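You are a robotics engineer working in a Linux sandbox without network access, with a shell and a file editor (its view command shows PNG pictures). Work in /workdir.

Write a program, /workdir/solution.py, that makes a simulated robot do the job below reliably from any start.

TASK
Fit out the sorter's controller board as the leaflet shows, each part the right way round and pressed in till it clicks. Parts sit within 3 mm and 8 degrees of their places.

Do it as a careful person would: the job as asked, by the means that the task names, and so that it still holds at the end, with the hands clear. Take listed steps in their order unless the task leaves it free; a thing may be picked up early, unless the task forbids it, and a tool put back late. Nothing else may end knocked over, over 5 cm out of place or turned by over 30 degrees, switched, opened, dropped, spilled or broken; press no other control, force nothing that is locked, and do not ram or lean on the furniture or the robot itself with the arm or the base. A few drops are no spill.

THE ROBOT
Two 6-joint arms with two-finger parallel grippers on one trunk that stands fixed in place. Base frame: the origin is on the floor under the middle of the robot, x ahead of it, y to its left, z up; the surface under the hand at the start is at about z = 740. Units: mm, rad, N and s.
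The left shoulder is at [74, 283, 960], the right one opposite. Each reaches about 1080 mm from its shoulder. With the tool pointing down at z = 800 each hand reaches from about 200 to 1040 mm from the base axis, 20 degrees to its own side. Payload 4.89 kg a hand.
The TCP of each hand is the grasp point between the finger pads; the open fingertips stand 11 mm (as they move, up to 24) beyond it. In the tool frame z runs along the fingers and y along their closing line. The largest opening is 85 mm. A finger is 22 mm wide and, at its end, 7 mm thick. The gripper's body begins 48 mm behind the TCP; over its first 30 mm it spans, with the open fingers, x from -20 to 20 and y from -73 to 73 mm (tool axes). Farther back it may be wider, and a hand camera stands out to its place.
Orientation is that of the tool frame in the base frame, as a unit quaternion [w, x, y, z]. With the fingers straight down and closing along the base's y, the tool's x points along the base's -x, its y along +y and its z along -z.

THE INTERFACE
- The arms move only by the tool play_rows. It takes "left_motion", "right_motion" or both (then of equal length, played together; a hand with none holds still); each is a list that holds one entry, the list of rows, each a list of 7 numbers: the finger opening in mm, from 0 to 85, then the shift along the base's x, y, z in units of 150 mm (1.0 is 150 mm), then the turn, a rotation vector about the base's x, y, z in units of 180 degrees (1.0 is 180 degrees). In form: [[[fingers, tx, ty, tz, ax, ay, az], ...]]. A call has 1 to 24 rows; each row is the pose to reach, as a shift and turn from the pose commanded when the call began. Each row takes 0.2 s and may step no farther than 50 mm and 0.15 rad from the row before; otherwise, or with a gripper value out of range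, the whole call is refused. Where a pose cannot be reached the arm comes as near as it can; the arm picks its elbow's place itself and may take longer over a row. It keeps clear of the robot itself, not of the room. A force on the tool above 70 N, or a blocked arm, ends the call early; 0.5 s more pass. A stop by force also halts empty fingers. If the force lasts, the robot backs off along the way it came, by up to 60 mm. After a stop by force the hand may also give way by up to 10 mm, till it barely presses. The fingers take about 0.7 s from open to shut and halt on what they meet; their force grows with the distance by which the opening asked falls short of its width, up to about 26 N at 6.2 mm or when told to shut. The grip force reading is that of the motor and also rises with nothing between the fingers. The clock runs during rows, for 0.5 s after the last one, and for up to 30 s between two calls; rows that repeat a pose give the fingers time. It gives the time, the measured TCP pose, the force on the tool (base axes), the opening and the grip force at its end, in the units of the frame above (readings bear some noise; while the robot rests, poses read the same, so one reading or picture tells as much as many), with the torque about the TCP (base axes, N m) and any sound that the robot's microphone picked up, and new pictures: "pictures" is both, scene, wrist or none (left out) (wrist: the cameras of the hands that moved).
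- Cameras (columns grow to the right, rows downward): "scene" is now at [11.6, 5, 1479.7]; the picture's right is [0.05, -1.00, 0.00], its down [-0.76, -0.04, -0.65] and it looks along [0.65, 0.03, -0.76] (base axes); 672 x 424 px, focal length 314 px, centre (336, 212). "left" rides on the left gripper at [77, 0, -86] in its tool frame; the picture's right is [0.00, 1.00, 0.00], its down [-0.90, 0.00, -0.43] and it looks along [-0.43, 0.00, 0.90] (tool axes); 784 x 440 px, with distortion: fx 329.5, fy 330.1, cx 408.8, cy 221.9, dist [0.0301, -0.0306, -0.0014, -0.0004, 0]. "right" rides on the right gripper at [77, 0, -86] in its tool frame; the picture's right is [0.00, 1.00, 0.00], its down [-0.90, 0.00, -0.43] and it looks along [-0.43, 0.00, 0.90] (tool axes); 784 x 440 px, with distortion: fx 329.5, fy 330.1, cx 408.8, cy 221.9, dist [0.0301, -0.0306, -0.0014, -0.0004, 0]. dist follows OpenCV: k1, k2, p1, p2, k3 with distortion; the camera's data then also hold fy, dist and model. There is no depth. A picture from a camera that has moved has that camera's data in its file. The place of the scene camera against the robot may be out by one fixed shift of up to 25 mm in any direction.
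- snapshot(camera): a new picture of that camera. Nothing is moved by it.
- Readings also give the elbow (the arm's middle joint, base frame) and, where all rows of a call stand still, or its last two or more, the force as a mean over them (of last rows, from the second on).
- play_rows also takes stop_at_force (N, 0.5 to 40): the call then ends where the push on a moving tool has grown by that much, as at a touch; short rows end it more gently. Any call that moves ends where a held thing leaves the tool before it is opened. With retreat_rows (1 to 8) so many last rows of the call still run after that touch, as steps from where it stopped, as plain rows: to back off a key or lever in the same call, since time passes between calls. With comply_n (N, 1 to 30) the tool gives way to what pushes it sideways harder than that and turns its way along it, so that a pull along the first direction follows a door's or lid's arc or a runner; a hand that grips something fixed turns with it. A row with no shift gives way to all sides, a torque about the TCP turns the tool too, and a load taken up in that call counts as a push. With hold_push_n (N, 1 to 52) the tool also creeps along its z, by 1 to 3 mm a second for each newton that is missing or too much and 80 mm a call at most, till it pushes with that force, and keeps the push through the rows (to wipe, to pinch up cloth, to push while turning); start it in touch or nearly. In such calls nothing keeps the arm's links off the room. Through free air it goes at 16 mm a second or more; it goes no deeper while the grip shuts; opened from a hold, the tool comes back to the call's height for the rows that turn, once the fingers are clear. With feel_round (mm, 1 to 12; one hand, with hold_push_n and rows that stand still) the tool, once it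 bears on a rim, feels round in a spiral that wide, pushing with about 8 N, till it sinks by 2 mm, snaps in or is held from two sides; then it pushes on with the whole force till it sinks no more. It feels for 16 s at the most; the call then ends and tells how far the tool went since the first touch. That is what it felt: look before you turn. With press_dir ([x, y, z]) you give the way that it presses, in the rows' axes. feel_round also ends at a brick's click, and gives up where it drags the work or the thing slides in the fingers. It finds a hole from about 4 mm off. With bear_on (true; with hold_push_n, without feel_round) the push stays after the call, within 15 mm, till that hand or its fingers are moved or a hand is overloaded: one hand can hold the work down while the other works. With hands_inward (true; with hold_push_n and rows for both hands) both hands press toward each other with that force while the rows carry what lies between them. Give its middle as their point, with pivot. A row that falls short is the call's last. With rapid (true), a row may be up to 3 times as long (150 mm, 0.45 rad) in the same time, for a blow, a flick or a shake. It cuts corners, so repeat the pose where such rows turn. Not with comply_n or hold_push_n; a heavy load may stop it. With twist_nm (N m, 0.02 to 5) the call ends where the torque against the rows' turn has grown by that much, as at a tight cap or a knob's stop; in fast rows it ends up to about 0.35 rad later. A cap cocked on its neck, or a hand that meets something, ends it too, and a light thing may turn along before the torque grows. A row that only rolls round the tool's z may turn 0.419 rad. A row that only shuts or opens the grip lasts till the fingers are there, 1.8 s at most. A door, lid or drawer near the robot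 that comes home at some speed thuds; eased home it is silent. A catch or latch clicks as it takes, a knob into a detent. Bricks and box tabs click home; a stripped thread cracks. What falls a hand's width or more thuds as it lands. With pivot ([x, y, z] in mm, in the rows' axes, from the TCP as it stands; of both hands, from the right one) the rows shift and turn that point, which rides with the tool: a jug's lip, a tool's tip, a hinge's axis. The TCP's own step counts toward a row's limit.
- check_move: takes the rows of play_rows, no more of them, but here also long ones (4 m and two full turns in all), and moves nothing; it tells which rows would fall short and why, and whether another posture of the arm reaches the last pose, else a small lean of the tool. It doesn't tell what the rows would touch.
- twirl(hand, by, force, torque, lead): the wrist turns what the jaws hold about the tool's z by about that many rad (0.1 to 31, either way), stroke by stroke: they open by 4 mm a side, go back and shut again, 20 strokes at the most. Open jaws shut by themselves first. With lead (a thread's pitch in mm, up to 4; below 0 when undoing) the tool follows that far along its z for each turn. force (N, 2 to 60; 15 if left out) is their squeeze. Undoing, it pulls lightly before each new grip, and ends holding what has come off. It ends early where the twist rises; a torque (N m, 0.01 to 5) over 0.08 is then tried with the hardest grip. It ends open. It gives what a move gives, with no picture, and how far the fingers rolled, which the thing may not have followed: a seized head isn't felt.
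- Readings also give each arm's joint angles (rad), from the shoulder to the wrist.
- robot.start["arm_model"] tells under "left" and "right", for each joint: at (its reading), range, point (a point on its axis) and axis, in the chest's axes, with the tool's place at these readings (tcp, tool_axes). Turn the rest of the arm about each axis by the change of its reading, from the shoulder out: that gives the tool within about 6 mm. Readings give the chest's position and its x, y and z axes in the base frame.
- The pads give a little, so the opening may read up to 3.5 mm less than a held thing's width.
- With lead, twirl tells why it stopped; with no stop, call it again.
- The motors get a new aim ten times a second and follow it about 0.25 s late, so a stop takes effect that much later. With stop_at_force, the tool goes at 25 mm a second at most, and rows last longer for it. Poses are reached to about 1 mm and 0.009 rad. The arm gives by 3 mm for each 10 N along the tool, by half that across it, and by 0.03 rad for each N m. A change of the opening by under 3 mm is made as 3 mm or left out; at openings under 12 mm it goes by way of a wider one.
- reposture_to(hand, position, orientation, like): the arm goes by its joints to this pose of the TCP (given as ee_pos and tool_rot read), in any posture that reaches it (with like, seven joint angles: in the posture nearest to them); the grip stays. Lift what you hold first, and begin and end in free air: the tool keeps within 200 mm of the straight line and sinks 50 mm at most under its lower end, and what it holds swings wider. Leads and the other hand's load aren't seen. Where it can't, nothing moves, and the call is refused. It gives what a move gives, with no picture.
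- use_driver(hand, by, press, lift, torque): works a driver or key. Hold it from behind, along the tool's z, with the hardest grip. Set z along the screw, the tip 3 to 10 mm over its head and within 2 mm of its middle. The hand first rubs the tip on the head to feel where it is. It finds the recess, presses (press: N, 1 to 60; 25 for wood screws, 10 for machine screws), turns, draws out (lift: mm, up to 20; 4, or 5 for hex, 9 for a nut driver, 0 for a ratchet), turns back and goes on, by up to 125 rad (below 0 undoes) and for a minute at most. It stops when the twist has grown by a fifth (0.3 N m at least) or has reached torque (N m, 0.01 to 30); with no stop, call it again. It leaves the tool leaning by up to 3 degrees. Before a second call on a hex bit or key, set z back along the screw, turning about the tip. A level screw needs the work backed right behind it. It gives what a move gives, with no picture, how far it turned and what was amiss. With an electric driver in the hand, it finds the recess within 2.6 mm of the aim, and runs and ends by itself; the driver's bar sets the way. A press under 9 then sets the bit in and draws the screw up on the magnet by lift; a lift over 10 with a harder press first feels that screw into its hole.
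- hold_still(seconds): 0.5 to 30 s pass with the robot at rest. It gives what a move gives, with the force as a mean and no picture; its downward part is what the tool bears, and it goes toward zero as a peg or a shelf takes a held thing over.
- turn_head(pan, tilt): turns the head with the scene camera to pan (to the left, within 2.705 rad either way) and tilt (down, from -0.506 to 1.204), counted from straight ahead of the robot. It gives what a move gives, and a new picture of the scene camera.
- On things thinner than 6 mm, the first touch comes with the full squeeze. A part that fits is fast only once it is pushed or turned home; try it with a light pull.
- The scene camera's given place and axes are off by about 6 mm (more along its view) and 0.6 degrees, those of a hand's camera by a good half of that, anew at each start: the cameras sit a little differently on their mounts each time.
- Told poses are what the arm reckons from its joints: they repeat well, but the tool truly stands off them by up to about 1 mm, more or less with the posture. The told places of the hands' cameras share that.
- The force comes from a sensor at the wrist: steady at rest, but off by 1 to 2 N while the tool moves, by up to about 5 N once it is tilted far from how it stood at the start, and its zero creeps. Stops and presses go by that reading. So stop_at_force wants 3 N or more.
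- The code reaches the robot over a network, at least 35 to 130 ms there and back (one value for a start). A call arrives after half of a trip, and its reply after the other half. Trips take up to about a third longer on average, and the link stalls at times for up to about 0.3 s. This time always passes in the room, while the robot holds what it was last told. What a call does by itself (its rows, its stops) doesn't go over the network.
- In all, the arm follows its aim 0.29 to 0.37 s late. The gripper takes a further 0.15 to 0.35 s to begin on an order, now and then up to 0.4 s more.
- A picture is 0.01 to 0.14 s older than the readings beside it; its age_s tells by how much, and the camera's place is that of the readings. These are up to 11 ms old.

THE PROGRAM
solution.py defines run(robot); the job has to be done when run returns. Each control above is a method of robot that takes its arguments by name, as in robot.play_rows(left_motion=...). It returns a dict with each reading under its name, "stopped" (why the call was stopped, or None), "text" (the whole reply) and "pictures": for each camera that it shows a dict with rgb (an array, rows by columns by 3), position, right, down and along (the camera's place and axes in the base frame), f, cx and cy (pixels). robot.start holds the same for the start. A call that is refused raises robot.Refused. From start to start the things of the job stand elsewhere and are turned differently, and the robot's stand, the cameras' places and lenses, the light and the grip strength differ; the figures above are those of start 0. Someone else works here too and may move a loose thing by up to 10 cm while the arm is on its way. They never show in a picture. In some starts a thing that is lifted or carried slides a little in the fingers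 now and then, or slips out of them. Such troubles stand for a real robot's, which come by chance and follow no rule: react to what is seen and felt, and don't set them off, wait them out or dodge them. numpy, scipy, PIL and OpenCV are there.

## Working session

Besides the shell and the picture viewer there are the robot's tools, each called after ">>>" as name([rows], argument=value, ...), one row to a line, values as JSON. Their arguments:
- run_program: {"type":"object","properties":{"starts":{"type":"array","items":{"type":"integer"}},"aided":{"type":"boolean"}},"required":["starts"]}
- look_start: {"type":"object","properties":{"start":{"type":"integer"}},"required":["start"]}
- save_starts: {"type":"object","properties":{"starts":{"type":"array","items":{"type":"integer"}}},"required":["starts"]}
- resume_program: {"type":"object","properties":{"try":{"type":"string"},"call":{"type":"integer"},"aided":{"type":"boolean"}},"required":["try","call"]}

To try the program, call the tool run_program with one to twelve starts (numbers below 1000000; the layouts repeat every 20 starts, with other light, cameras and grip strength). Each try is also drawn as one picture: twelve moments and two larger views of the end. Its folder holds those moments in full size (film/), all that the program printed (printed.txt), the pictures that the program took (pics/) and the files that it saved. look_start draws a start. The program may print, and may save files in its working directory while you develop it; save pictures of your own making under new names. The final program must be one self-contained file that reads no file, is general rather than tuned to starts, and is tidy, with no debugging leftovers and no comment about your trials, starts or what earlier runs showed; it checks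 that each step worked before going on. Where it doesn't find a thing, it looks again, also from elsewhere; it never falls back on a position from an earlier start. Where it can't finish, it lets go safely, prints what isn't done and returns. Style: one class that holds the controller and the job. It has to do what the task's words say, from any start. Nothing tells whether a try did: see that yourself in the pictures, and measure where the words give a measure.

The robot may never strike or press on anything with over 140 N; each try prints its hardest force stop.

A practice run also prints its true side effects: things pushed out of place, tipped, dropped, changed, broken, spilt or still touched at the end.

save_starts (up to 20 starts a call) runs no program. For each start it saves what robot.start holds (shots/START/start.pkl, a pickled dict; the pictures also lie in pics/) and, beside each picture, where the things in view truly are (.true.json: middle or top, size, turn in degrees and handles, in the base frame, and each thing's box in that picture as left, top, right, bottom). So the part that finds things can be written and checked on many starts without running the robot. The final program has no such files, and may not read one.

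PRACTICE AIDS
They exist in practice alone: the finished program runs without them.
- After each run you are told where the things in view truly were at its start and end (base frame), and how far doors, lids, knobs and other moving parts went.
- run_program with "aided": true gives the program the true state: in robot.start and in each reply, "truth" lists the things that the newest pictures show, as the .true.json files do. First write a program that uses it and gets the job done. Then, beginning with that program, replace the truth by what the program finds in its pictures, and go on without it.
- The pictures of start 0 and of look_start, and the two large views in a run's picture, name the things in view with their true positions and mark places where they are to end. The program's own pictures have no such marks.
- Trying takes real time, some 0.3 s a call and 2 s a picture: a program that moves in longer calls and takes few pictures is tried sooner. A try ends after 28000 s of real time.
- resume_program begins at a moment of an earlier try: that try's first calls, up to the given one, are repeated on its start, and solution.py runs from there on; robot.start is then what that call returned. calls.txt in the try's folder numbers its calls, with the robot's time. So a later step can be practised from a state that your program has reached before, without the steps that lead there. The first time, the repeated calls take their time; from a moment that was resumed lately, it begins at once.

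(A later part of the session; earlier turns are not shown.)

```bash
cd /workdir && cat src/f_job.py | sed -n 420,820p
```

```text
        return sorted((changed(grip, hold=grip.hold - blame(grip)) for grip in grips), key=lambda grip: -grip.hold)

    def plan_press(self, part, index, terrain):
        """Plans that pick an upright part by its top, to press it in at once."""
        pressing = {hand: [changed(grip, hold=grip.hold - 0.25 * max(0, 4 - grip.bite))
                           for grip in self.pressing_grips(hand, index, part)] for hand in HANDS}
        for hand, twin in itertools.product(HANDS, twins(part.name) if part.pose[2, 2] > 0.6 else []):
            pose = part.pose @ twin
            for grip in self.fresh(with_room(pressing[hand], pose, terrain, 0.8)):
                if self.can_pick(hand, pose, grip, terrain):
                    facing = (pose @ grip.tips)[:3, 0] @ DOWN[:3, 0]
                    yield SimpleNamespace(way='press', hand=hand, pose=pose, grip=grip, worth=grip.hold + 0.05 * facing)
                    break

    def plan_handover(self, part, index, picking, terrain):
        """Plans that pick a part so that the other hand can take it by its top.

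        One that lies on its top, and that laying down does not tip over, is first taken from the side."""
        stays = part.name in ('display', 'processor') or any(plan.way == 'lay down' for plan in self.tried[-1:])
        for hand, below in itertools.product(HANDS, {False, stays}):
            grips = [grip for grip in picking if from_below(grip) == below and not from_above(grip)]
            takes, best = grips and self.takes(OTHER[hand], index, grips[0], part), -math.inf
            for grip in first_of(grips, by_offset=True) if takes else []:
                firm = grip.hold + 2 * min(grip.hold, 2.7) - 3 * below
                if firm + 1.5 * takes[0].hold + 0.2 < best:
                    break
                gives = [give for give in both_ways(grip) if self.can_pick(hand, part.pose, give, terrain)]
                clear = list(itertools.compress(takes, fingers_clear(grip, takes, 2.5))) if gives else []
                for give in gives if clear else []:
                    worth = firm + 0.3 * (give.tips[2, 0] < 0)
                    take = worth + 1.5 * clear[0].hold > best and self.best_take(hand, give, clear, 2.5)[0]
                    if take:
                        best = max(best, worth + 1.5 * take.hold)
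                        yield SimpleNamespace(way='hand over', hand=hand, pose=part.pose, grip=give, take=take,
                                              worth=worth + 1.5 * take.hold)

    def clearing(self, hand, but=None):
        """A bare spot on the table in front of the mat, and the terrain around it."""
        others = [middle_of(part)[:2] for part in self.loose if part is not but] + [np.array([1e4, 0])]
        spot = max(((-SIDE[hand] * x, y) for x in (70, 140, 0, 210) for y in (-215, -170)),
                   key=lambda spot: min(90, *(math.dist(spot, other) for other in others)))
        return spot, self.terrain(spot, but)

    def laying(self, hand, name, grip, spot, terrain):
        """Where the tool lets go of a part at a spot, leaning so that the part lies low and not on its top;
        with how badly it does that."""
        bulk = np.vstack([apply(inverse(tool_of(grip)), SHAPES[name].corners), finger_shape(round(grip.width)).corners])
        choices = []
        for lean in range(-30, 51, 5):
            tool = DOWN @ turn('y', lean)
            tool[2, 3] = TABLE - apply(tool, bulk)[:, 2].min()
            pose = tool @ inverse(tool_of(grip))
            cost = apply(pose, SHAPES[name].middle)[2] + 60 * max(0, -pose[2, 2]) + 0.05 * abs(lean)
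            if apply(tool, WRIST.corners)[:, 2].min() > 5:
                choices += [(cost + 0.001 * abs(yaw), shift(*spot, 0) @ turn('z', yaw) @ tool)
                            for yaw in range(-135, 136, 45)]
        return next(((tool, cost) for cost, tool in sorted(choices, key=lambda choice: choice[0])
                     if wrist_clear(tool, terrain) and self.can_reach(hand, tool, grip.width)), (None, math.inf))

    def plan_lay_down(self, part, picking, terrain):
        """Plans that pick a part in any way, to lay it down in the clear."""
        for hand in HANDS:
            clearing = self.clearing(hand, part)
            for way in itertools.chain(*map(both_ways, first_of(picking, by_offset=False))):
                if self.can_pick(hand, part.pose, way, terrain):
                    worth = way.hold - 0.1 * self.laying(hand, part.name, way, *clearing)[1]
                    yield SimpleNamespace(way='lay down', hand=hand, pose=part.pose, grip=way, worth=worth)

    def plan_shove(self, part, terrain):
        """A plan that pushes a part away from what crowds it, if possible in a way not tried yet."""
        def worth(plan):
            return plan.worth - sum(unit(old.slide) @ unit(plan.slide) > 0.95 for old in self.tried if old.way == 'shove')

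        for plan in sorted(shoves(part.name, part.pose, terrain), key=worth, reverse=True)[:100]:
            ways = sorted(both_ways(plan.grip), key=lambda way: -(part.pose @ way.tips)[:3, 0] @ plan.slide)
            for hand, grip in itertools.product(HANDS[::1 if part.pose[0, 3] < 0 else -1], ways):
                if all(self.can_pick(hand, shift(*share * plan.slide) @ part.pose, grip, terrain) for share in (0, 1)):
                    return changed(plan, hand=hand, grip=grip)
        return None

    def plan(self, part, index):
        """What to do with a part: press it in at once, hand it over, or first get it into the clear."""
        def best(plans):
            return max(plans, key=lambda plan: plan.worth - 0.001 * SIDE[plan.hand] * part.pose[0, 3], default=None)

        terrain, before = self.terrain(middle_of(part), part), [plan.way for plan in self.tried[-2:]]
        plan = before != ['press', 'press'] and best(self.plan_press(part, index, terrain))
        if plan:
            return plan
        picking = self.fresh(picking_grips(part.name, part.pose, terrain))
        plan = best(self.plan_handover(part, index, picking, terrain))
        if plan and plan.grip.hold > (1.9 if part.pose[1, 3] > FRONT else 0.8):
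            return plan
        grips = sorted(picking + self.fresh(rough_grips(part.name, part.pose, terrain)), key=lambda grip: -grip.hold)
        aside = best(self.plan_lay_down(part, grips, terrain))
        missed = sum(old.way == 'lay down' and not old.lifted for old in self.tried[-3:])
        if aside and aside.grip.hold > 0.8 * missed - 0.2:
            return aside
        options = [aside, plan]
        options.insert(2 * (before == ['shove', 'shove']), self.plan_shove(part, terrain))
        plan = next(filter(None, options), None)
        if not plan:
            self.felt = []
            self.misses.append(middle_of(part))
            raise GiveUp(f'the fingers have no room at the {part.name}')
        return plan

    # ------------------------------------------------------------ handling

    def grasp(self, hand, name, pose, grip):
        """Shut the fingers on a part at pose and check that they got it as planned."""
        self.set_fingers(hand, 0.0)
        dbg(f'  grasp {hand} width {self.width(hand):.1f} / {grip.width:.1f} F', self.reply[hand + '_ft_force'])  # DBG
        if not (3 if grip.rough else grip.width - 2.8) < self.width(hand) < grip.width + 2.4:
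            self.misses.append(apply(pose, SHAPES[name].middle))
            self.release(hand, grip.gap)
            raise GiveUp(f'the fingers did not get the {name} as planned')
        off = (inverse(pose @ tool_of(grip)) @ self.reached(hand))[:3, 3]
        tips = grip.tips @ shift(off[0], 0, off[2])
        if is_round(name) and abs(tips[2, 1]) < 0.5:
            tips = turn('z', math.degrees(math.atan2(tips[0, 1], tips[1, 1]))) @ tips
        self.held[hand] = changed(grip, name=name, tips=tips, width=self.width(hand) if grip.rough else grip.width)

    def release(self, hand, gap):
        self.set_fingers(hand, gap)
        self.move(hand, (self.aimed(hand) @ shift(0, 0, -50), 15))

    def approach(self, part, plan):
        """Stop short of a part and see that it still lies there; gives its pose."""
        self.gap[plan.hand] = plan.grip.gap
        self.send(plan.hand, plan.pose @ tool_of(plan.grip) @ shift(0, 0, -45), rest=1, pictures='wrist')
        patch = make_patch(changed(self.view(plan.hand), shaded=True), middle_of(part))
        seen = judged(part.name, plan.pose, [patch], np.repeat([0.7, 0.015], 3), 0.8)
        dbg(f'  pre {seen.quality:.2f}', np.round(middle_of(seen) - middle_of(part), 1)); show('pre', [patch.view], [seen])  # DBG
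        if seen.sight < 1:
            return plan.pose
        if seen.quality < 0.3:
            self.misses.append(middle_of(part))
            raise GiveUp(f'the {part.name} has moved')
        return shift(*(middle_of(seen) - middle_of(part)) * (1, 1, 0)) @ plan.pose

    def shove(self, part, plan):
        """Feel for the ground beside a part with the shut fingers, and push the part along just above it."""
        hand, tool = plan.hand, self.approach(part, plan) @ tool_of(plan.grip)
        if not self.move(hand, (shift(0, 0, 6) @ tool, 5), (shift(0, 0, -2.5) @ tool, 1.2), rest=1, stop_at_force=3):
            tool[2, 3] = self.reached(hand)[2, 3] + 1.3
        dbg('  shove touch', np.round((self.reached(hand) - plan.pose @ tool_of(plan.grip))[:3, 3], 1), self.reply[hand + '_ft_force'])  # DBG
        self.move(hand, (tool, 5))
        self.move(hand, (shift(*plan.slide) @ tool, 4), rest=1, stop_at_force=8)
        slide = (self.reached(hand) - tool)[:3, 3]
        dbg('  shoved', np.round(slide, 1), np.round(plan.slide, 1), self.reply[hand + '_ft_force'])  # DBG
        back = shift(*-3 * unit(plan.slide)) @ self.aimed(hand)
        self.move(hand, (back, 5), (shift(0, 0, 45) @ back, 15))
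        part.pose = shift(*slide - 4 * unit(plan.slide)) @ part.pose

    def pick(self, part, plan):
        hand, grip, name = plan.hand, plan.grip, part.name
        pose = self.approach(part, plan)
        tool, flat, unladen = pose @ tool_of(grip), grip.room < 1.2 and 'fuse' in name, self.load(hand)
        arrived = self.move(hand, (tool @ shift(0, 0, -7), 5), (tool @ shift(0, 0, 3 * flat), 1.5), rest=1, stop_at_force=5)
        short = -(inverse(tool) @ self.reached(hand))[2, 3]
        dbg(f'  down arrived {arrived} short {short:.1f} room {grip.room:.1f} F', self.reply[hand + '_ft_force'])  # DBG
        if not arrived and short > (1.8 if flat else 3.5):
            tips = [(0, side * (grip.gap + PAD_THICKNESS) / 2, tip_depth(grip.gap)) for side in (-1, 1)]
            self.felt += [rod(x, y, 5, TABLE, z) for x, y, z in apply(self.reached(hand), tips)]
            self.move(hand, (tool @ shift(0, 0, -45), 15))
            raise GiveUp(f'something is in the way at the {name}')
        if not arrived or flat:
            self.move(hand, (tool @ shift(0, 0, -short - 0.7), 5))
        self.grasp(hand, name, pose, grip)
        self.loose = [other for other in self.loose if not overlap(other, part)]
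        self.move(hand, (shift(0, 0, 10) @ self.aimed(hand), 5), rest=1)
        dbg(f'  load {self.load(hand) - unladen:.1f}')  # DBG
        if self.load(hand) > unladen + 2.5:
            self.move(hand, (shift(0, 0, -10) @ self.aimed(hand), 5), stop_at_force=40)
            self.let_go(hand, part.pose)
            self.release(hand, grip.gap)
            raise GiveUp(f'the {name} did not come free')
        self.move(hand, (shift(0, 0, 30) @ self.aimed(hand), 15))

    def note_held(self, hand, name, pose):
        held = self.held[hand]
        self.held[hand] = changed(held, name=name, tips=inverse(pose) @ self.reached(hand) @ shift(0, 0, tip_depth(held.width)))

    def measure_held(self, hand, names=(), turned_round=False):
        """Bring the grip on a held part up to date from both hands' pictures, if they show it well.

        Gives the part's pose as the other hand reckons it."""
        guess, tool, views = self.in_hand(hand), self.reached(hand), self.held_views(hand)
        seen = max((find_held(name, ways_held(name, guess, tool)[-1 if turned_round else 0:], tool, views)
                    for name in names or [self.held[hand].name]), key=lambda part: part.worth)
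        dbg(f'  held {hand} {seen.name} q {seen.quality:.2f} moved', np.round(step_of(inverse(guess) @ seen.pose) * (1, 1, 1, 57.3, 57.3, 57.3), 1)); show('held', views, [seen])  # DBG
        if seen.quality < 0.2:
            return guess
        self.note_held(hand, seen.name, seen.pose)
        return shift(*seen.drifts[1]) @ seen.pose

    def hand_over(self, giver, take, index):
        """Pass a part to the other hand."""
        taker, name = OTHER[giver], PLACES[index][0]
        self.part_company()
        meeting, self.gap[taker] = self.meeting(giver, self.held[giver], take), take.gap
        for _ in range(3):
            if meeting is None:
                raise GiveUp(f'the {name} lies badly in the fingers')
            self.travel({giver: meeting @ tool_of(self.held[giver]), taker: meeting @ tool_of(take) @ shift(0, 0, -150)})
            self.play({giver: [self.aim[giver]], taker: self.line(taker, (meeting @ tool_of(take) @ shift(0, 0, -45), 45))},
                      rest=1, pictures='wrist')
            pose = self.measure_held(giver)
            takes = sorted(self.takes(taker, index, self.held[giver]),
                           key=lambda grip: apart(pose @ grip.tips, self.aimed(taker))[1] > 60)
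            take, meeting = self.best_take(giver, self.held[giver], takes, 2.0)
            if take and apart(pose @ tool_of(take), self.aimed(taker))[1] < 25:
                break
            self.move(taker, (self.aimed(taker) @ shift(0, 0, -105), 45))
        else:
            raise GiveUp(f'the {name} keeps turning in the fingers')
        tool, self.gap[taker] = pose @ tool_of(take), take.gap
        self.move(taker, (tool @ shift(0, 0, -26), 15))
        self.move(taker, (tool @ shift(0, 0, -6), 5), (tool, 2), rest=1, stop_at_force=5)
        dbg('  take', np.round(take.tips[:3, 3], 1), np.round(step_of(inverse(tool) @ self.reached(taker))[:3], 1))  # DBG
        if apart(tool, self.reached(taker))[0] > 3.5:
            self.move(taker, (tool @ shift(0, 0, -45), 15))
            raise GiveUp(f'the other hand did not get round the {name}')
        self.grasp(taker, name, pose, take)
        self.set_fingers(giver, self.held.pop(giver).width + 8)
        back = [(self.aimed(giver) @ shift(0, 0, -length), step) for length, step in ((24, 12), (42, 18))]
        self.play({giver: self.line(giver, *back), taker: [self.aim[taker]]}, rest=1, pictures='wrist')
        self.measure_held(taker)

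    def inspect(self, hand, turned_round=False):
        """Show a part that is held by its top to the other hand's camera, which sees its pins from the side."""
        held, other = self.held[hand], OTHER[hand]
        for side in (-90, 90):
            looking = changed(held, tips=frame(held.tips[:3, :3]) @ turn('z', side) @ turn('y', -90) @ shift(0, 0, -40))
            meeting = self.meeting(other, looking, held)
            if meeting is not None:
                break
        else:
            raise GiveUp(f'the {held.name} cannot be shown to the other camera')
        self.gap[other] = 50.0
        self.travel({hand: meeting @ tool_of(held), other: meeting @ tool_of(looking) @ shift(0, 0, -110)})
        self.play({hand: [self.aim[hand]], other: self.line(other, (meeting @ tool_of(looking), 45))}, rest=1, pictures='wrist')
        self.measure_held(hand, {name for name in self.wanted() if sign_of(name) == sign_of(held.name)}, turned_round)

    def part_company(self):
        """Draw an empty hand back from the other one."""
        for hand in HANDS:
            if hand not in self.held and math.dist(*(self.aimed(h)[:3, 3] for h in HANDS)) < 150:
                self.move(hand, (self.aimed(hand) @ shift(0, 0, -110), 45))

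    def lay_down(self, hand):
        held = self.held[hand]
        tool, _ = self.laying(hand, held.name, held, *self.clearing(hand))
        if tool is None:
            raise GiveUp(f'there is no place to lay the {held.name}')
        self.send(hand, shift(0, 0, 25) @ tool)
        self.move(hand, (shift(0, 0, 6) @ tool, 5), (shift(0, 0, -3) @ tool, 1.5), stop_at_force=4)
        self.let_go(hand, self.in_hand(hand))
        self.release(hand, min(85.0, held.width + 16))

    def take_aim(self, hand, index):
        """Hold the part over its socket, and measure the board from there."""
        held, seat = self.held[hand], self.seat(index)
        if held.name != PLACES[index][0]:
            raise GiveUp(f'this is the {held.name}')
        if not (self.can_press(hand, index, held) and with_room([held], seat, self.terrain(seat[:3, 3]), 0)):
            raise GiveUp(f'the {held.name} cannot be pressed in as it is held')
        self.part_company()
        self.send(hand, seat @ shift(0, 0, 30) @ tool_of(held), rest=1, pictures='wrist')
        self.find_board([past(self.view(hand), [(SHAPES[held.name], self.in_hand(hand))])])
        show('aim', [self.view(hand)], [SimpleNamespace(name=held.name, pose=self.in_hand(hand))])  # DBG

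    def press_in(self, hand, index):
        """Press the held part into its socket, feeling for it if it bears on the rim; gives whether it clicked."""
        def at(height):
            return self.seat(index) @ shift(0, 0, height) @ tool_of(self.held[hand])

        def note(tag): dbg(f'  {tag}', np.round((inverse(self.seat(index)) @ self.in_hand(hand))[:3, 3], 1), 'F', self.reply[hand + '_ft_force'], self.clicked)  # DBG
        self.clicked = False
        self.move(hand, (at(PIN + 8), 10), rest=1)
        if self.move(hand, (at(PIN + 3), 2.5), (at(-1), 1.2), stop_at_force=14):
            note('first')  # DBG
            self.move(hand, (at(-8), 1.4), rest=1, stop_at_force=12)
        note('push')  # DBG
        if not self.clicked:
            self.move(hand, (shift(0, 0, 1.5) @ self.reached(hand), 5))
            self.play({hand: [self.aim[hand]]}, rest=3, hold_push_n=30, feel_round=3,
                      press_dir=(-self.kit[hand][:3, 2]).tolist())
            note('felt')  # DBG
        return self.clicked

    def insert(self, hand, index):
        name = PLACES[index][0]
        for attempt in range(3):
            if attempt:
                self.inspect(hand, turned_round=attempt == 2)
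            self.take_aim(hand, index)
            if self.press_in(hand, index):
                break
            self.move(hand, (shift(0, 0, 12) @ self.aimed(hand), 4), (shift(0, 0, 40) @ self.aimed(hand), 28))
        else:
            raise GiveUp(f'the {name} would not click in')
        self.done.add(index)
        gap, pull = max(self.held.pop(hand).width + 6, 12.5), 4 + self.load(hand)
        if pull > 0:
            self.move(hand, (shift(0, 0, -0.3 * pull) @ self.aimed(hand), 2), rest=1)
        self.set_fingers(hand, gap)
        self.move(hand, (self.aimed(hand) @ shift(0, 0, -16), 8), (self.aimed(hand) @ shift(0, 0, -45), 30),
                  rest=1, pictures='wrist')
        dbg(f'  seated {self.seat_quality(index, [changed(self.view(hand), shaded=True)], 0.8):.2f}'); show('sat', [self.view(hand)], [SimpleNamespace(name=name, pose=self.seat(index))])  # DBG
        self.in_doubt |= self.seat_quality(index, [changed(self.view(hand), shaded=True)], 0.8) < SEATED

    # ------------------------------------------------------------ the job

    def recover(self):
        """Part the hands and lay down whatever is held."""
        for _ in range(3):
            try:
                self.part_company()
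                for hand in list(self.held):
                    self.lay_down(hand)
                return
            except TROUBLES as trouble:
                print(f'While laying down: {trouble}.')

    def advance(self, index):
        """Find the part for a place and fit it, or bring it where the fingers can get at it better."""
        part = self.locate(PLACES[index][0])
        plan = self.plan(part, index)
        dbg(f'  plan {plan.way} {plan.hand} hold {getattr(plan.grip, "hold", 0):.1f} gap {plan.grip.gap:.0f} tips', np.round(plan.grip.tips[:3, 3], 1), np.round(plan.grip.tips[:3, 2], 2), hasattr(plan, 'take') and (round(plan.take.hold, 1), np.round(plan.take.tips[:3, 3], 1)))  # DBG
        self.tried.append(plan)
        plan.lifted = False
        if plan.way == 'shove':
            return self.shove(part, plan)
        self.pick(part, plan)
        plan.lifted = True
        if plan.way == 'lay down':
            return self.lay_down(plan.hand)
        if plan.way == 'press':
            self.inspect(plan.hand)
            return self.insert(plan.hand, index)
        giver, taker = plan.hand, OTHER[plan.hand]
        self.hand_over(giver, plan.take, index)
        if from_above(self.held[taker]):
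            return self.insert(taker, index)
        take, _ = self.best_take(taker, self.held[taker], self.takes(giver, index, self.held[taker]), 2.5)
        if not take or take.hold < 3:
            self.part_company()
            return self.lay_down(taker)
        self.hand_over(taker, take, index)
        return self.insert(giver, index)

    def next_step(self):
        """The first of the leaflet's steps that is still to do and has attempts left."""
        steps = [index for index in range(len(PLACES)) if index not in self.done and self.attempts[index] < self.most]
        steps = [i for i in steps if not ONLY or PLACES[i][0] in ONLY]  # DBG
        return steps[0] if steps else None

    def attempt(self, index):
        if index != self.step:
            self.step, self.surveys, self.felt, self.tried, self.misses = index, 0, [], [], []
        self.attempts[index] += 1
        dbg(f'== {index} {PLACES[index][0]} t={self.reply["clock"]:.0f}')  # DBG
        self.advance(index)

    def work(self, most):
        """Go through the steps in their order, and look the board over when in doubt and after the last one."""
        self.most, self.step = most, None
        while not self.held and (self.in_doubt or self.next_step() is not None):
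            try:
                if self.in_doubt:
                    self.review()
                else:
                    self.attempt(self.next_step())
                    self.in_doubt |= self.next_step() is None
            except TROUBLES as trouble:
                dbg('  !!', trouble if isinstance(trouble, GiveUp) else 'BUG ' + __import__('traceback').format_exc())  # DBG
                print(f'Setback: {trouble}.')
                self.recover()

    def run(self):
        try:
            self.find_kit()
            self.loose = find_parts(self.wanted(), self.calibrate(), np.array([0, 40]), (470, 280), 24, self.ground())
            for most in ATTEMPTS:
                self.work(most)
        except TROUBLES as trouble:
            print(f'Stopped: {trouble}.')
        self.recover()
        with contextlib.suppress(GiveUp):
            self.travel({hand: self.home(hand) for hand in HANDS})
        print('Not fitted: ' + ', '.join(self.wanted()) if self.wanted() else 'All parts are fitted.')


ONLY = []  # DBG
def run(robot):
    BoardFitter(robot).run()
```

```bash
cd /workdir && cat src/e_plan.py src/c_kit.py
```

```text
# ---------------------------------------------------------------- planning the grips

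TOP = turn('y', 180)
PLAYS = ((5.0, 0.0), (2.6, 0.5))
FINGER = make_shape(finger_solids(0)[4:], 2.0).points - (0, 0, tip_depth(0))
FINGER = FINGER[FINGER[:, 2] > -47]
FINGER_BLOCKS = np.float32([corners_of(solid)[[0, 6]] - (0, 0, tip_depth(0)) for solid in finger_solids(0)[4:]])


def twins(name):
    """The turns about its upright axis that leave a part the same."""
    return [turn('z', degrees) for degrees in range(0, 360, 15 if is_round(name) else 360)]


@functools.lru_cache(maxsize=None)
def fine_skin(name):
    return skin(SHAPES[name], 1.0)[:3]


def grips_along(name, closing, approach, offsets, rough=False):
    """Grips on a part that close and come in along these of its directions, at every depth and at these offsets aside.

    A grip's tips is the fingertips' pose in the part's frame, its bite how far they reach past the middle of
    what the pads touch; its hold grows with both that bite and that area. A rough one makes do with corners."""
    points, normals, areas = fine_skin(name)
    squareness, skew, least = (1, 14, 2.0) if rough else (4, 5, 10.0)
    rot, middle = np.array([np.cross(closing, approach), closing, approach]).T, SHAPES[name].middle
    x, y, z = ((points - middle) @ rot).T
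    depths, grips = np.arange(z.min() + 3, z.max() + 2, 0.6 if np.ptp(z) < 12 else 1.0), []
    for offset in offsets:
        cover = np.clip(PAD_WIDTH / 2 - 0.3 - abs(x - offset), 0, 1) * np.clip(depths[:, None] - 0.3 - z, 0, 1)
        ends, touched, centres = [], [], []
        for side in (-1, 1):
            ends.append(np.where(cover > 0, side * y, -99).max(1))
            touch = cover * areas * np.maximum(side * normals @ closing, 0) ** squareness \
                * np.exp(np.minimum(side * y - ends[-1][:, None], 0) / 1.2)
            touched.append(touch.sum(1) + 1e-6)
            centres.append(touch @ np.c_[x, z] / touched[-1][:, None])
        contact = np.minimum(*touched) * np.exp(-(np.subtract(*centres) ** 2).sum(1) / skew ** 2)
        centre, width = (ends[1] - ends[0]) / 2, ends[0] + ends[1]
        swept = (abs(x - offset) < PAD_WIDTH / 2 + 1.5) & (z < depths[:, None] + 1.5)
        span = 2 * np.where(swept, abs(y - centre[:, None]), 0).max(1)
        bite = depths - np.maximum(*centres)[:, 1]
        sure = (bite > 1.6) | (depths > z.max() - 1.5)
        hold = np.log(np.clip(contact, 1, 150)) + 0.001 * contact - 0.01 * abs(offset) + 0.02 * (np.minimum(bite, 6) - 2)
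        grips += [SimpleNamespace(tips=frame(rot, middle + rot @ (offset, centre[i], depths[i])),
                                  width=width[i], span=span[i], bite=bite[i], hold=hold[i], rough=rough)
                  for i in np.flatnonzero((contact > least) & sure & (span < np.minimum(width + 2.5, 65)))]
    return grips


def tool_of(grip):
    """The tool's pose in the part's frame."""
    return grip.tips @ shift(0, 0, -tip_depth(grip.width))


def both_ways(grip):
    """The grip with the hand's camera on the one side and on the other."""
    return [grip, changed(grip, tips=grip.tips @ turn('z', 180))]


def finger_points(poses, gaps):
    """Points on the lower fingers, for fingertips at these poses and openings."""
    points = FINGER + np.reshape(gaps, (-1, 1, 1)) * (0, 0.5, 0)
    points = np.concatenate([points, points * (1, -1, 1)], axis=1)
    return (points @ poses[:, :3, :3].transpose(0, 2, 1) + poses[:, None, :3, 3]).astype(np.float32)


def make_terrain(things, centre, leads=()):
    """How high these things, each solids at a pose, stand around centre: with a narrow berth and with a wide one.

    The wide one also allows for what else may lie beside the mat."""
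    origin, heights = np.round(centre[:2]) - 130, np.full((261, 261), TABLE, np.float32)
    blocks = [apply(pose, corners_of(solid)) for solids, pose in things for solid in solids]
    for corners in sorted(blocks, key=lambda corners: corners[:, 2].max()):
        hull = cv2.convexHull(np.round((corners[:, :2] - origin) * 16).astype(np.int32))
        cv2.fillConvexPoly(heights, hull, float(corners[:, 2].max()), cv2.LINE_8, 4)
    narrow = cv2.dilate(heights, np.ones((3, 3), np.uint8))
    for x, y in (np.int32(point[:2] - origin) for point in leads):
        if 0 <= min(x, y) and max(x, y) < len(narrow):
            narrow[y, x] = max(narrow[y, x], TABLE + LEAD)
    clutter = np.float32(TABLE + LEAD * (abs(origin[0] + np.arange(len(narrow))) > 360))
    return SimpleNamespace(origin=origin.astype(np.float32), narrow=narrow,
                           wide=np.maximum(cv2.dilate(narrow, np.ones((5, 5), np.uint8)), clutter))


def wrist_clear(tool, terrain):
    points = apply(tool, [WRIST.points])
    return (points[..., 2] - height_at(terrain.wide, points, terrain.origin)).min() > 4


def finger_room(poses, gaps, heights, origin):
    points = finger_points(poses, gaps)
    return (points[..., 2] - height_at(heights, points, origin)).min(1)


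def with_room(grips, pose, terrain, least):
    """Those grips on a part at pose that stay that far above the terrain, each with the opening that has room."""
    if not grips:
        return []
    poses, spans = pose @ np.array([grip.tips for grip in grips]), np.array([grip.span for grip in grips])
    shut, kept = finger_room(poses, spans, terrain.narrow, terrain.origin), {}
    for play, cost in PLAYS[::-1]:
        gaps = np.maximum(spans + 2 * play, 12.5)
        narrow = np.minimum(shut, finger_room(poses, gaps, terrain.narrow, terrain.origin))
        wide = finger_room(poses, gaps, terrain.wide, terrain.origin)
        for i in np.flatnonzero(narrow >= least):
            hold = grips[i].hold - cost - 0.4 * (wide[i] < least) - 0.15 * (narrow[i] < 1.5)
            if i not in kept or hold > kept[i].hold:
                kept[i] = changed(grips[i], gap=gaps[i], room=narrow[i], hold=hold)
    return sorted(kept.values(), key=lambda grip: -grip.hold)


def picking_grips(name, pose, terrain):
    """The grips by which a part at pose can be lifted, coming from about straight above; the best first."""
    down, grips = -pose[2, :3], []
    axes = [twin[:3, 0] for twin in twins(name)[:12]] if is_round(name) else list(np.eye(3)[:2])
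    for closing in axes + [np.eye(3)[2]]:
        if abs(closing @ down) > (0.14 if is_round(name) and abs(down[2]) < 0.7 else 0.75):
            continue
        straight = unit(down - closing * (closing @ down))
        for degrees in (0, -15, 15, -30, 30):
            approach = Rotation.from_rotvec(closing * math.radians(degrees)).apply(straight)
            lean = math.degrees(math.acos(min(1, approach @ down)))
            grips += [changed(grip, hold=grip.hold - 0.015 * lean)
                      for grip in grips_along(name, closing, approach, np.arange(-16.5, 17, 3 if is_round(name) else 1.5))]
    return with_room(grips, pose, terrain, 0.4)


def rough_grips(name, pose, terrain, every=10):
    """The grips from straight above at any heading, which may be good for no more than moving a part; the best first."""
    side = pose[:3, np.abs(pose[2, :3]).argmin()]
    headings = math.degrees(math.atan2(side[1], side[0])) + np.arange(0, 180, every)
    rots = [(inverse(pose) @ turn('z', heading) @ TOP)[:3, :3] for heading in headings]
    grips = [changed(grip, hold=grip.hold - 0.8)
             for rot in rots for grip in grips_along(name, rot[:, 1], rot[:, 2], np.arange(-14, 15, 2), rough=True)]
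    return with_room(grips, pose, terrain, 0.4)


def ways_out(name, pose, terrain):
    """The slides that are open to a part: each one's heading, length and how well it then lies for a grip.

    A part that is pushed turns till one of its sides lies flat on the finger, and gives way to walls."""
    def buried(moved):
        there = apply(moved, points)
        return (there[:, 2] + 2 < height_at(terrain.narrow, there[None], terrain.origin)).mean()

    def under(heights, moved):
        return height_at(heights, apply(moved, [[centre]]), terrain.origin)[0, 0]

    points, side = apply(pose, fine_skin(name)[0]), pose[:3, np.abs(pose[2, :3]).argmin()]
    centre, level = points.mean(0), np.full_like(terrain.narrow, points[:, 2].min() + 0.6)
    grips = first_of(rough_grips(name, pose, changed(terrain, narrow=level, wide=level), 30), by_offset=True)[:48]
    steps = cv2.morphologyEx(terrain.narrow, cv2.MORPH_GRADIENT, np.ones((3, 3), np.uint8)) > 2
    free = cv2.distanceTransform(np.uint8(~steps), cv2.DIST_L2, 3)
    for degrees in range(0, 360, 15):
        heading, twist = degrees + math.degrees(math.atan2(side[1], side[0])), (degrees + 45) % 90 - 45
        way, aside = shift(*centre) @ turn('z', heading), 0
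        for length in range(4, 61, 4):
            turned = turn('z', twist * min(1, length / 20) - heading) @ shift(*-centre)
            aside = next((y for y in aside + np.array([0, -1.3, 1.3, -2.6, 2.6])
                          if buried(way @ shift(length, y, 0) @ turned) < buried(np.eye(4)) + 0.02), math.inf)
            if abs(aside) > 6:
                break
            moved = way @ shift(length, aside, 0) @ turned
            if length < 8:
                continue
            hold = max((grip.hold + 1 for grip in with_room(grips, moved @ pose, terrain, 0.4)), default=-1)
            falls = under(terrain.narrow, moved) < points[:, 2].min() - 3
            yield heading, length, (min(hold, 2.5) * (not falls) + 0.05 * min(under(free, moved), 28)
                                    - 0.012 * length - 0.006 * abs(twist) - 0.05 * abs(aside))


def shoves(name, pose, terrain):
    """Pushes with the shut fingers that bring a part where there is more room to grip it."""
    points = apply(pose, fine_skin(name)[0])
    centre, low = points.mean(0), points[:, 2].min()
    own, places = make_terrain([(SOLIDS[name], pose)], centre), np.arange(-56, 60, 2)
    for heading, slides in itertools.groupby(ways_out(name, pose, terrain), key=lambda slide: slide[0]):
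        slides, way = list(slides), shift(*centre[:2], 0) @ turn('z', heading)
        for across, aside in [(90, aside) for aside in (0, -3, 3, -6, 6)] + [(0, aside) for aside in (0, -3, 3)]:
            track = np.array([way @ shift(x, aside, 0) @ turn('z', across) @ TOP for x in places])
            first = max(0, np.argmax(finger_room(track, 0, own.narrow, own.origin) + max(low, TABLE) + 1.5 < 0) - 2)
            needs = 1.2 - finger_room(track[first:], 0, terrain.narrow, terrain.origin)
            for _, length, worth in slides:
                height = max(low + 1.2, needs[:length // 2 + 4].max())
                if height < centre[2] + 0.25 * (centre[2] - low):
                    grip = SimpleNamespace(tips=inverse(pose) @ shift(0, 0, height) @ track[first], width=0.0, gap=0.0)
                    yield SimpleNamespace(way='shove', pose=pose, grip=grip, slide=(length + 4) * way[:3, 0],
                                          worth=worth - 0.03 * abs(aside) - 0.15 * (not across))


@functools.lru_cache(maxsize=None)
def top_grips(name):
    """The grips from a part's top, by which it can be pressed in; a fuse would turn if held by its narrow ends."""
    grips = []
    for across, degrees in itertools.product((0,) if 'fuse' in name else (0, 90), (0, -15, 15, -28, 28)):
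        rot = (turn('z', across) @ TOP @ turn('y', degrees))[:3, :3]
        grips += [changed(grip, hold=grip.hold - 0.025 * abs(degrees) - across / 100)
                  for grip in grips_along(name, rot[:, 1], rot[:, 2], (0,)) if grip.tips[2, 3] > 1.5]
    return grips


@functools.lru_cache(maxsize=None)
def side_grips(name):
    """The grips from a part's sides, by which it can be taken from a hand that holds it from below."""
    rots = [(turn('z', degrees) @ turn('y', 90))[:3, :3] for degrees in range(0, 360, 90)]
    grips = [changed(way, gap=grip.span + 10)
             for rot in rots for grip in grips_along(name, rot[:, 1], rot[:, 2], np.arange(-16.5, 17, 1.5))
             for way in both_ways(grip) if grip.tips[:3, 3] @ rot[:, 2] < 5]
    return first_of(sorted(grips, key=lambda grip: -grip.hold), by_offset=True)


def from_below(grip):
    return grip.tips[2, 2] > 0.6


def from_above(grip):
    return grip.tips[2, 2] < -0.35


@functools.lru_cache(maxsize=None)
def hand_shape(gap):
    return make_shape(finger_solids(gap) + WRIST.solids, 6.0)


def fingers_clear(first, grips, room):
    """For each of these grips, whether its fingers keep that far off those of a first one, shut or open."""
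    poses, clear = inverse(first.tips) @ np.array([grip.tips for grip in grips]), True
    for own, theirs in ((first.width, 'gap'), (first.width, 'width'), (first.width + 8, 'width')):
        x, y, z = np.moveaxis(finger_points(poses, [getattr(grip, theirs) for grip in grips]), -1, 0)
        x, y = abs(x), abs(y) - np.float32(own / 2)
        for low, high in FINGER_BLOCKS:
            outside = np.max([x - high[0], low[1] - y, y - high[1], low[2] - z, z - high[2]], axis=0)
            clear &= outside.min(1) > room
    return clear


def hands_clear(first, second):
    """Whether two hands with these grips on one part keep well off each other."""
    rooms = []
    for a, b in ((first, second), (second, first)):
        points = hand_shape(round(b.width + 8)).points
        points = apply(inverse(tool_of(a)) @ tool_of(b), points[points[:, 2] < -25])
        rooms.append(distance(hand_shape(round(a.width + 8)), points).min())
    return min(rooms) > 8 and -0.7 < first.tips[:3, 2] @ second.tips[:3, 2] < 0.35


def meeting_turn(giver, give, take):
    """How a part is turned for a handover, so that the hands come at it from their own sides and from above."""
    a, b = give.tips[:3, 2], take.tips[:3, 2]
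    across, down = unit(a - b), unit(a + b + 0.02 * give.tips[:3, 1])
    down = unit(down - across * (down @ across))
    x, z = SIDE[giver] * across, -down
    return frame(np.array([x, np.cross(z, x), z]))


def alike(a, b):
    """Whether two grips come in the same way."""
    return np.allclose(a.tips[:3, :3], b.tips[:3, :3], atol=0.01)


def first_of(grips, by_offset):
    """Of the grips that come in the same way, and at the same offset if that is to count, the first."""
    first = {}
    for grip in grips:
        offset = round(grip.tips[:3, 0] @ grip.tips[:3, 3], 1)
        first.setdefault((*np.round(grip.tips[:3, :3], 2).ravel(), by_offset and offset), grip)
    return list(first.values())


def few(grips):
    """The grips that come in as the first one does that closes the same way."""
    first = {}
    return [grip for grip in grips if alike(grip, first.setdefault(tuple(np.round(grip.tips[:3, 1])), grip))]


# ---------------------------------------------------------------- finding the kit

PAINT = {'table': (75, 125, 105), 'mat': (140, 145, 160), 'pink': (215, 170, 180), 'board': (35, 110, 60),
         'black': (45, 45, 48), 'green': (80, 165, 90), 'steel': (190, 190, 190), 'hole': (20, 25, 20)}


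def plane_points(half, grain):
    x, y = np.meshgrid(*(np.arange(-h, h + grain / 2, grain) for h in half))
    return np.stack([x, y, 0 * x], -1)


def contrast(rgb, shown):
    """Local contrast of brightness and colour, which light and lens leave much the same."""
    r, g, b = np.moveaxis(np.log(rgb.astype(np.float32) + 20), -1, 0)
    layers = np.dstack([(r + g + b) / 4, g - r, g - b]) * shown[..., None]
    return (layers - blurred(layers, 12) / (blurred(shown, 12)[..., None] + 1e-3)) * shown[..., None]


def draw_kit(eye, half, grain):
    """The kit as seen from eye, laid out in the plane of its board."""
    size = plane_points(half, grain).shape[:2]
    drawing = np.full((*size, 3), PAINT['table'], np.uint8)
    for outline, z0, z1, colour in [MAT] + HOLDER_SOLIDS + BOARD.solids:
        ends = [eye[:2] + (outline - eye[:2]) * (eye[2] - BOARD_TOP) / (eye[2] - z) for z in (z0, z1)]
        for points, shade in ((np.vstack(ends), 0.6), (ends[1], 1.0)):
            hull = cv2.convexHull(np.round((points + half) / grain * 16).astype(np.int32))
            cv2.fillConvexPoly(drawing, hull, [shade * c for c in PAINT[colour]], cv2.LINE_AA, 4)
    return contrast(drawing, np.ones(size, bool))


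def match_kit(view, guess, half, play, grain, turns, lifts):
    """Slide a drawing of the kit over the picture; gives the kit's pose and how well it fits."""
    drawing = draw_kit(apply(inverse(guess), view.pose[:3, 3]), half, grain)
    grid = plane_points(np.add(half, play), grain) + (0, 0, BOARD_TOP)
    best = (guess, -1.0)
    for degrees, lift in itertools.product(turns, lifts):
        pose = guess @ shift(0, 0, lift) @ turn('z', degrees)
        seen = contrast(*sample(view, apply(pose, grid)))
        _, score, _, (u, v) = cv2.minMaxLoc(cv2.matchTemplate(seen, drawing, cv2.TM_CCORR_NORMED))
        if score > best[1]:
            best = (pose @ shift(u * grain - play, v * grain - play, 0), score)
    return best


def sight_board(view, guess, play):
    """The kit's pose from one close picture of its board, and the share of its edges found."""
    pose, _ = match_kit(view, guess, (160, 104), play, 2, (-4, -2, 0, 2, 4), range(-24, 25, 8))
    pose, _ = match_kit(view, pose, (160, 104), 5, 1, (-1, 0, 1), range(-6, 7, 2))
    return fit_edges(BOARD, pose, [view], (4, 3, 3, 2, 2, 1.5), (5, 5, 5, 0.02, 0.02, 0.02))[:2]


def solve_mount(sightings, mount):
    """Where a camera truly sits on its hand, and where the kit stands as that arm reckons.

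    Each sighting is the tool's pose and the kit's pose in the camera's axes."""
    kit = sightings[0][0] @ mount @ sightings[0][1]
    noise = np.array([0.12, 0.12, 0.2, 0.0015, 0.0015, 0.001])
    slack = np.repeat([6.0, 0.01, 30.0, 0.05], 3)

    def misfit(x):
        errors = [step_of(inverse(tool @ mount @ nudge(x[:6]) @ seen) @ kit @ nudge(x[6:])) for tool, seen in sightings]
        return np.r_[(errors / noise).ravel(), x / slack]

    x = least_squares(misfit, np.zeros(12), x_scale=slack).x
    return mount @ nudge(x[:6]), kit @ nudge(x[6:])
```

```bash
cd /workdir && cat dev/v2.py; ls runs/016_start116 | head -80; cat runs/016_start116/calls.txt | awk '$0 ~ /./' | sed -n '1,3p'; grep -n "" runs/016_start116/calls.txt | tail -3
```

```text
# v2.py size half run:n[:x,y,z] ... -> plain tiles of all views
from lp import *
ims=[]; size,half=int(sys.argv[1]),float(sys.argv[2])
for a in sys.argv[3:]:
    a=a.split(':'); vs,parts,spot=loadpkl(glob.glob(f'../runs/{a[0]}/d{int(a[1]):03d}_*.pkl')[0])
    c=np.array(eval(a[2]),float) if len(a)>2 and a[2] else middle_of(parts[0]) if parts else spot
    vs=[v for v in vs if shows(v,c[None])[0]] or vs
    ims+=([tile(v,parts if len(a)>3 else [],c,size,half,txt=a[0][-3:]+':'+a[1]) for v in vs[:3]]+[np.zeros((size,size,3),np.uint8)]*3)[:3]
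sheet(ims,1400//size//3*3)
calls.txt
d001_loc.pkl
d001_loc.png
d002_pre.pkl
d002_pre.png
d003_loc.pkl
d003_loc.png
d004_pre.pkl
d004_pre.png
d005_loc.pkl
d005_loc.png
d006_pre.pkl
d006_pre.png
d007_held.pkl
d007_held.png
d008_held.pkl
d008_held.png
d009_loc.pkl
d009_loc.png
d010_loc.pkl
d010_loc.png
d011_pre.pkl
d011_pre.png
d012_held.pkl
d012_held.png
d013_held.pkl
d013_held.png
d014_loc.pkl
d014_loc.png
d015_loc.pkl
d015_loc.png
d016_pre.pkl
d016_pre.png
d017_loc.pkl
d017_loc.png
d018_pre.pkl
d018_pre.png
d019_held.pkl
d019_held.png
d020_held.pkl
d020_held.png
d021_aim.pkl
d021_aim.png
d022_sat.pkl
d022_sat.png
d023_loc.pkl
d023_loc.png
d024_pre.pkl
d024_pre.png
d025_loc.pkl
d025_loc.png
d026_pre.pkl
d026_pre.png
d027_held.pkl
d027_held.png
d028_held.pkl
d028_held.png
d029_loc.pkl
d029_loc.png
d030_pre.pkl
d030_pre.png
d031_loc.pkl
d031_loc.png
d032_pre.pkl
d032_pre.png
d033_held.pkl
d033_held.png
d034_held.pkl
d034_held.png
d035_loc.pkl
d035_loc.png
d036_loc.pkl
d036_loc.png
d037_pre.pkl
d037_pre.png
d038_loc.pkl
d038_loc.png
d039_loc.pkl
d039_loc.png
d040_pre.pkl
1 2.5 s play_rows
2 6.1 s play_rows
3 10.1 s play_rows
438:438 1536.3 s play_rows
439:439 1537.8 s play_rows
440:440 1542.4 s play_rows
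```

```bash
cd /workdir && awk '$2>715 && $2<775' runs/016_start116/calls.txt; cd dev && OMP_NUM_THREADS=1 python v2.py 450 110 016_start116:42:75,-30,15:1 016_start116:43:75,-30,15:1 016_start116:44:75,-30,15
```

```text
241 715.9 s play_rows
242 719.3 s play_rows
243 721.8 s play_rows
244 723.2 s play_rows
245 725.8 s play_rows
246 726.7 s play_rows
247 740.1 s play_rows
248 741.6 s play_rows
249 745.3 s play_rows
250 749.0 s play_rows
251 751.0 s play_rows
252 752.9 s play_rows
253 754.8 s play_rows
```

View /workdir/dev/pics/a.png

```text
The path /workdir/dev/pics/a.png does not exist. Please provide a valid path.
```

```bash
cd /workdir && ls dev/pics | head; ls pics 2>/dev/null | head; grep -n "def sheet" -A8 dev/*.py | head -20
```

```text
a.png
b.png
m0.png
m1.png
dev/lp.py:19:def sheet(ims,n=12,f='/workdir/pics/a.png'):
dev/lp.py-20-    ims=ims+[0*ims[0]]*(-len(ims)%n); cv2.imwrite(f,np.vstack([np.hstack(ims[i:i+n]) for i in range(0,len(ims),n)])[...,::-1])ls: cannot access 'dev/pics': No such file or directory
```

View /workdir/pics/a.png

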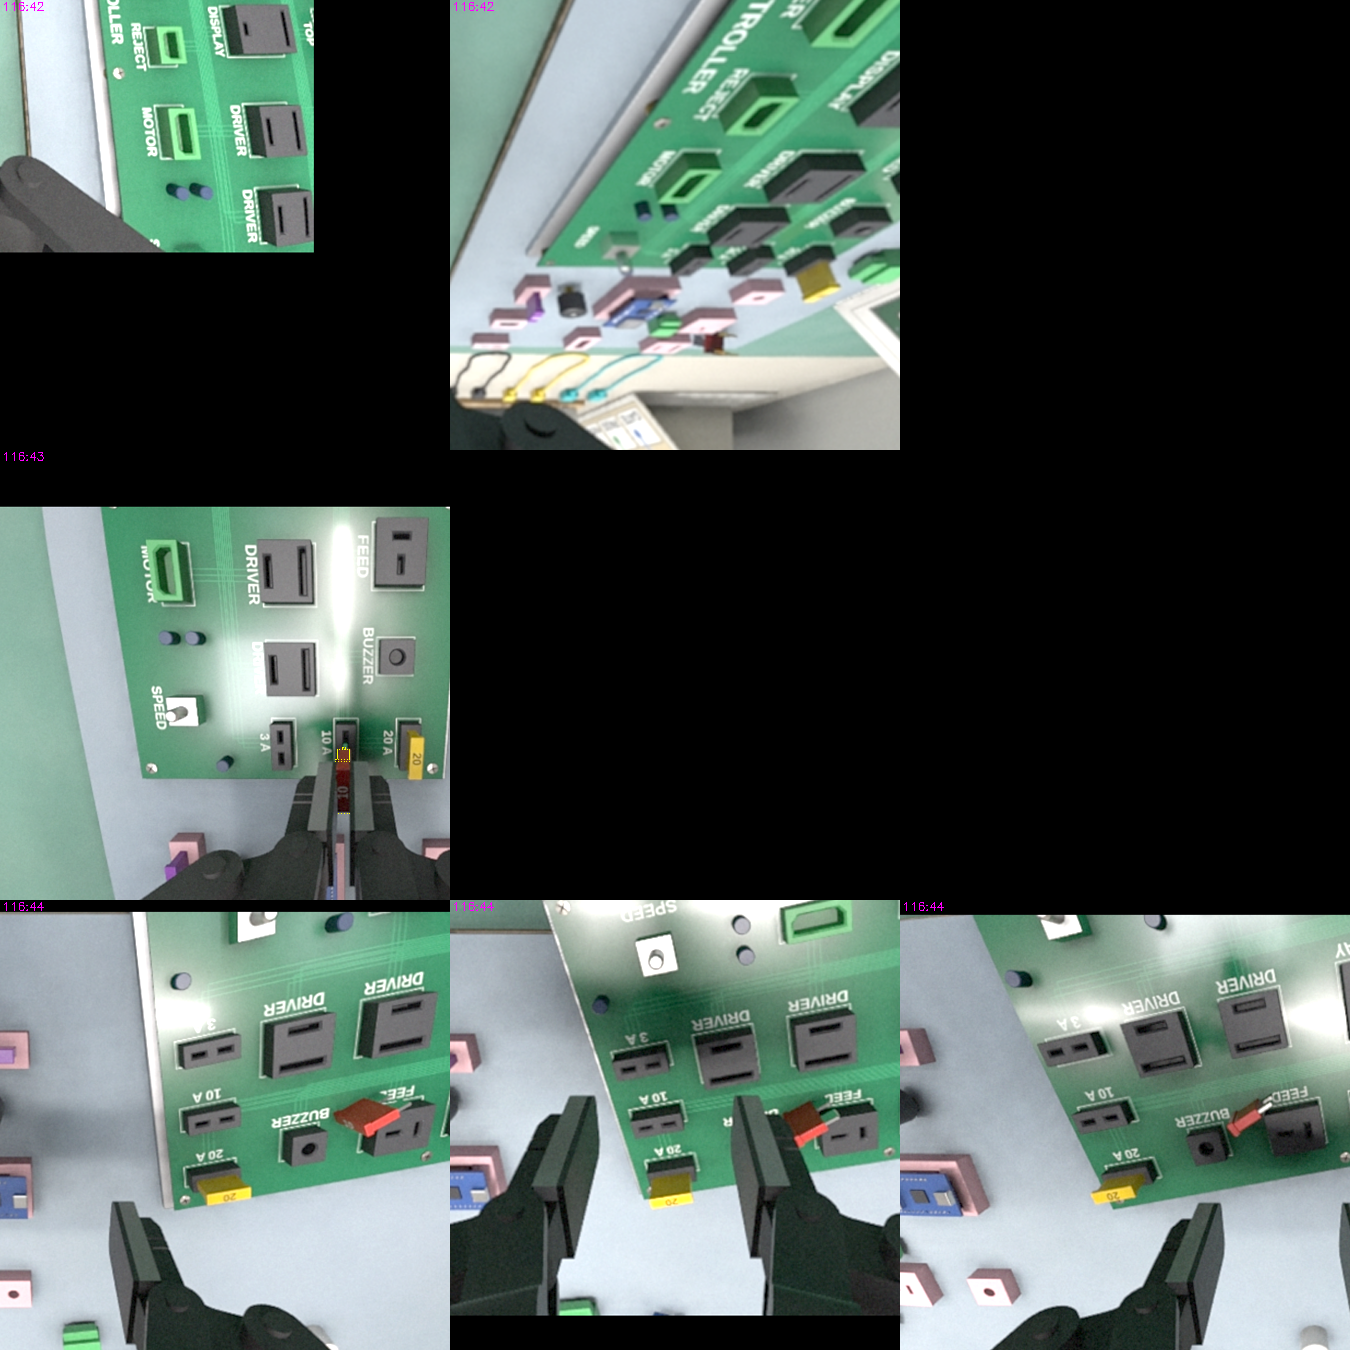

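```bash
cd /workdir && grep -c "felt" runs/01[3-6]_*/log.txt | awk -F: '{s+=$2} END {print "felt", s}'; grep -c "  push" runs/01[3-6]_*/log.txt | awk -F: '{s+=$2} END {print "push", s}'; for f in runs/01[3-6]_*/log.txt; do awk -v f=$f '/^==/{p=$0} /  push/{q=$0} /  felt/ && /False/ {print f, p, "|", q, "|", $0}' $f; done | cut -c6-220
```

```text
felt 139
push 427
013_start41/log.txt == 8 yellow fuse t=696 |   push [-0.3  0.6  5.8] F [0.6, -0.3, 0.9] False |   felt [-0.7  0.8  1.6] F [-1.9, 6.7, 7.0] False
013_start57/log.txt == 9 red fuse t=633 |   push [ 0.2  3.7 -2.3] F [6.0, 0.7, 12.3] False |   felt [  0.1   7.  -13.4] F [1.0, 0.3, 2.6] False
013_start57/log.txt == 9 red fuse t=633 |   push [ 0.2  0.4 -1. ] F [0.3, -1.1, 1.3] False |   felt [-0.9 -1.6 -2.3] F [-4.1, -1.4, 7.8] False
016_start116/log.txt == 9 red fuse t=595 |   push [ 0.3  0.3 10.1] F [1.6, -0.5, -0.3] False |   felt [1.4 1.1 5.4] F [1.6, -0.2, 0.9] False
```

```bash
cd /workdir/dev && OMP_NUM_THREADS=1 python v2.py 340 35 016_start116:41::1 016_start116:42::1 016_start116:42
```

```text
(no output)
```

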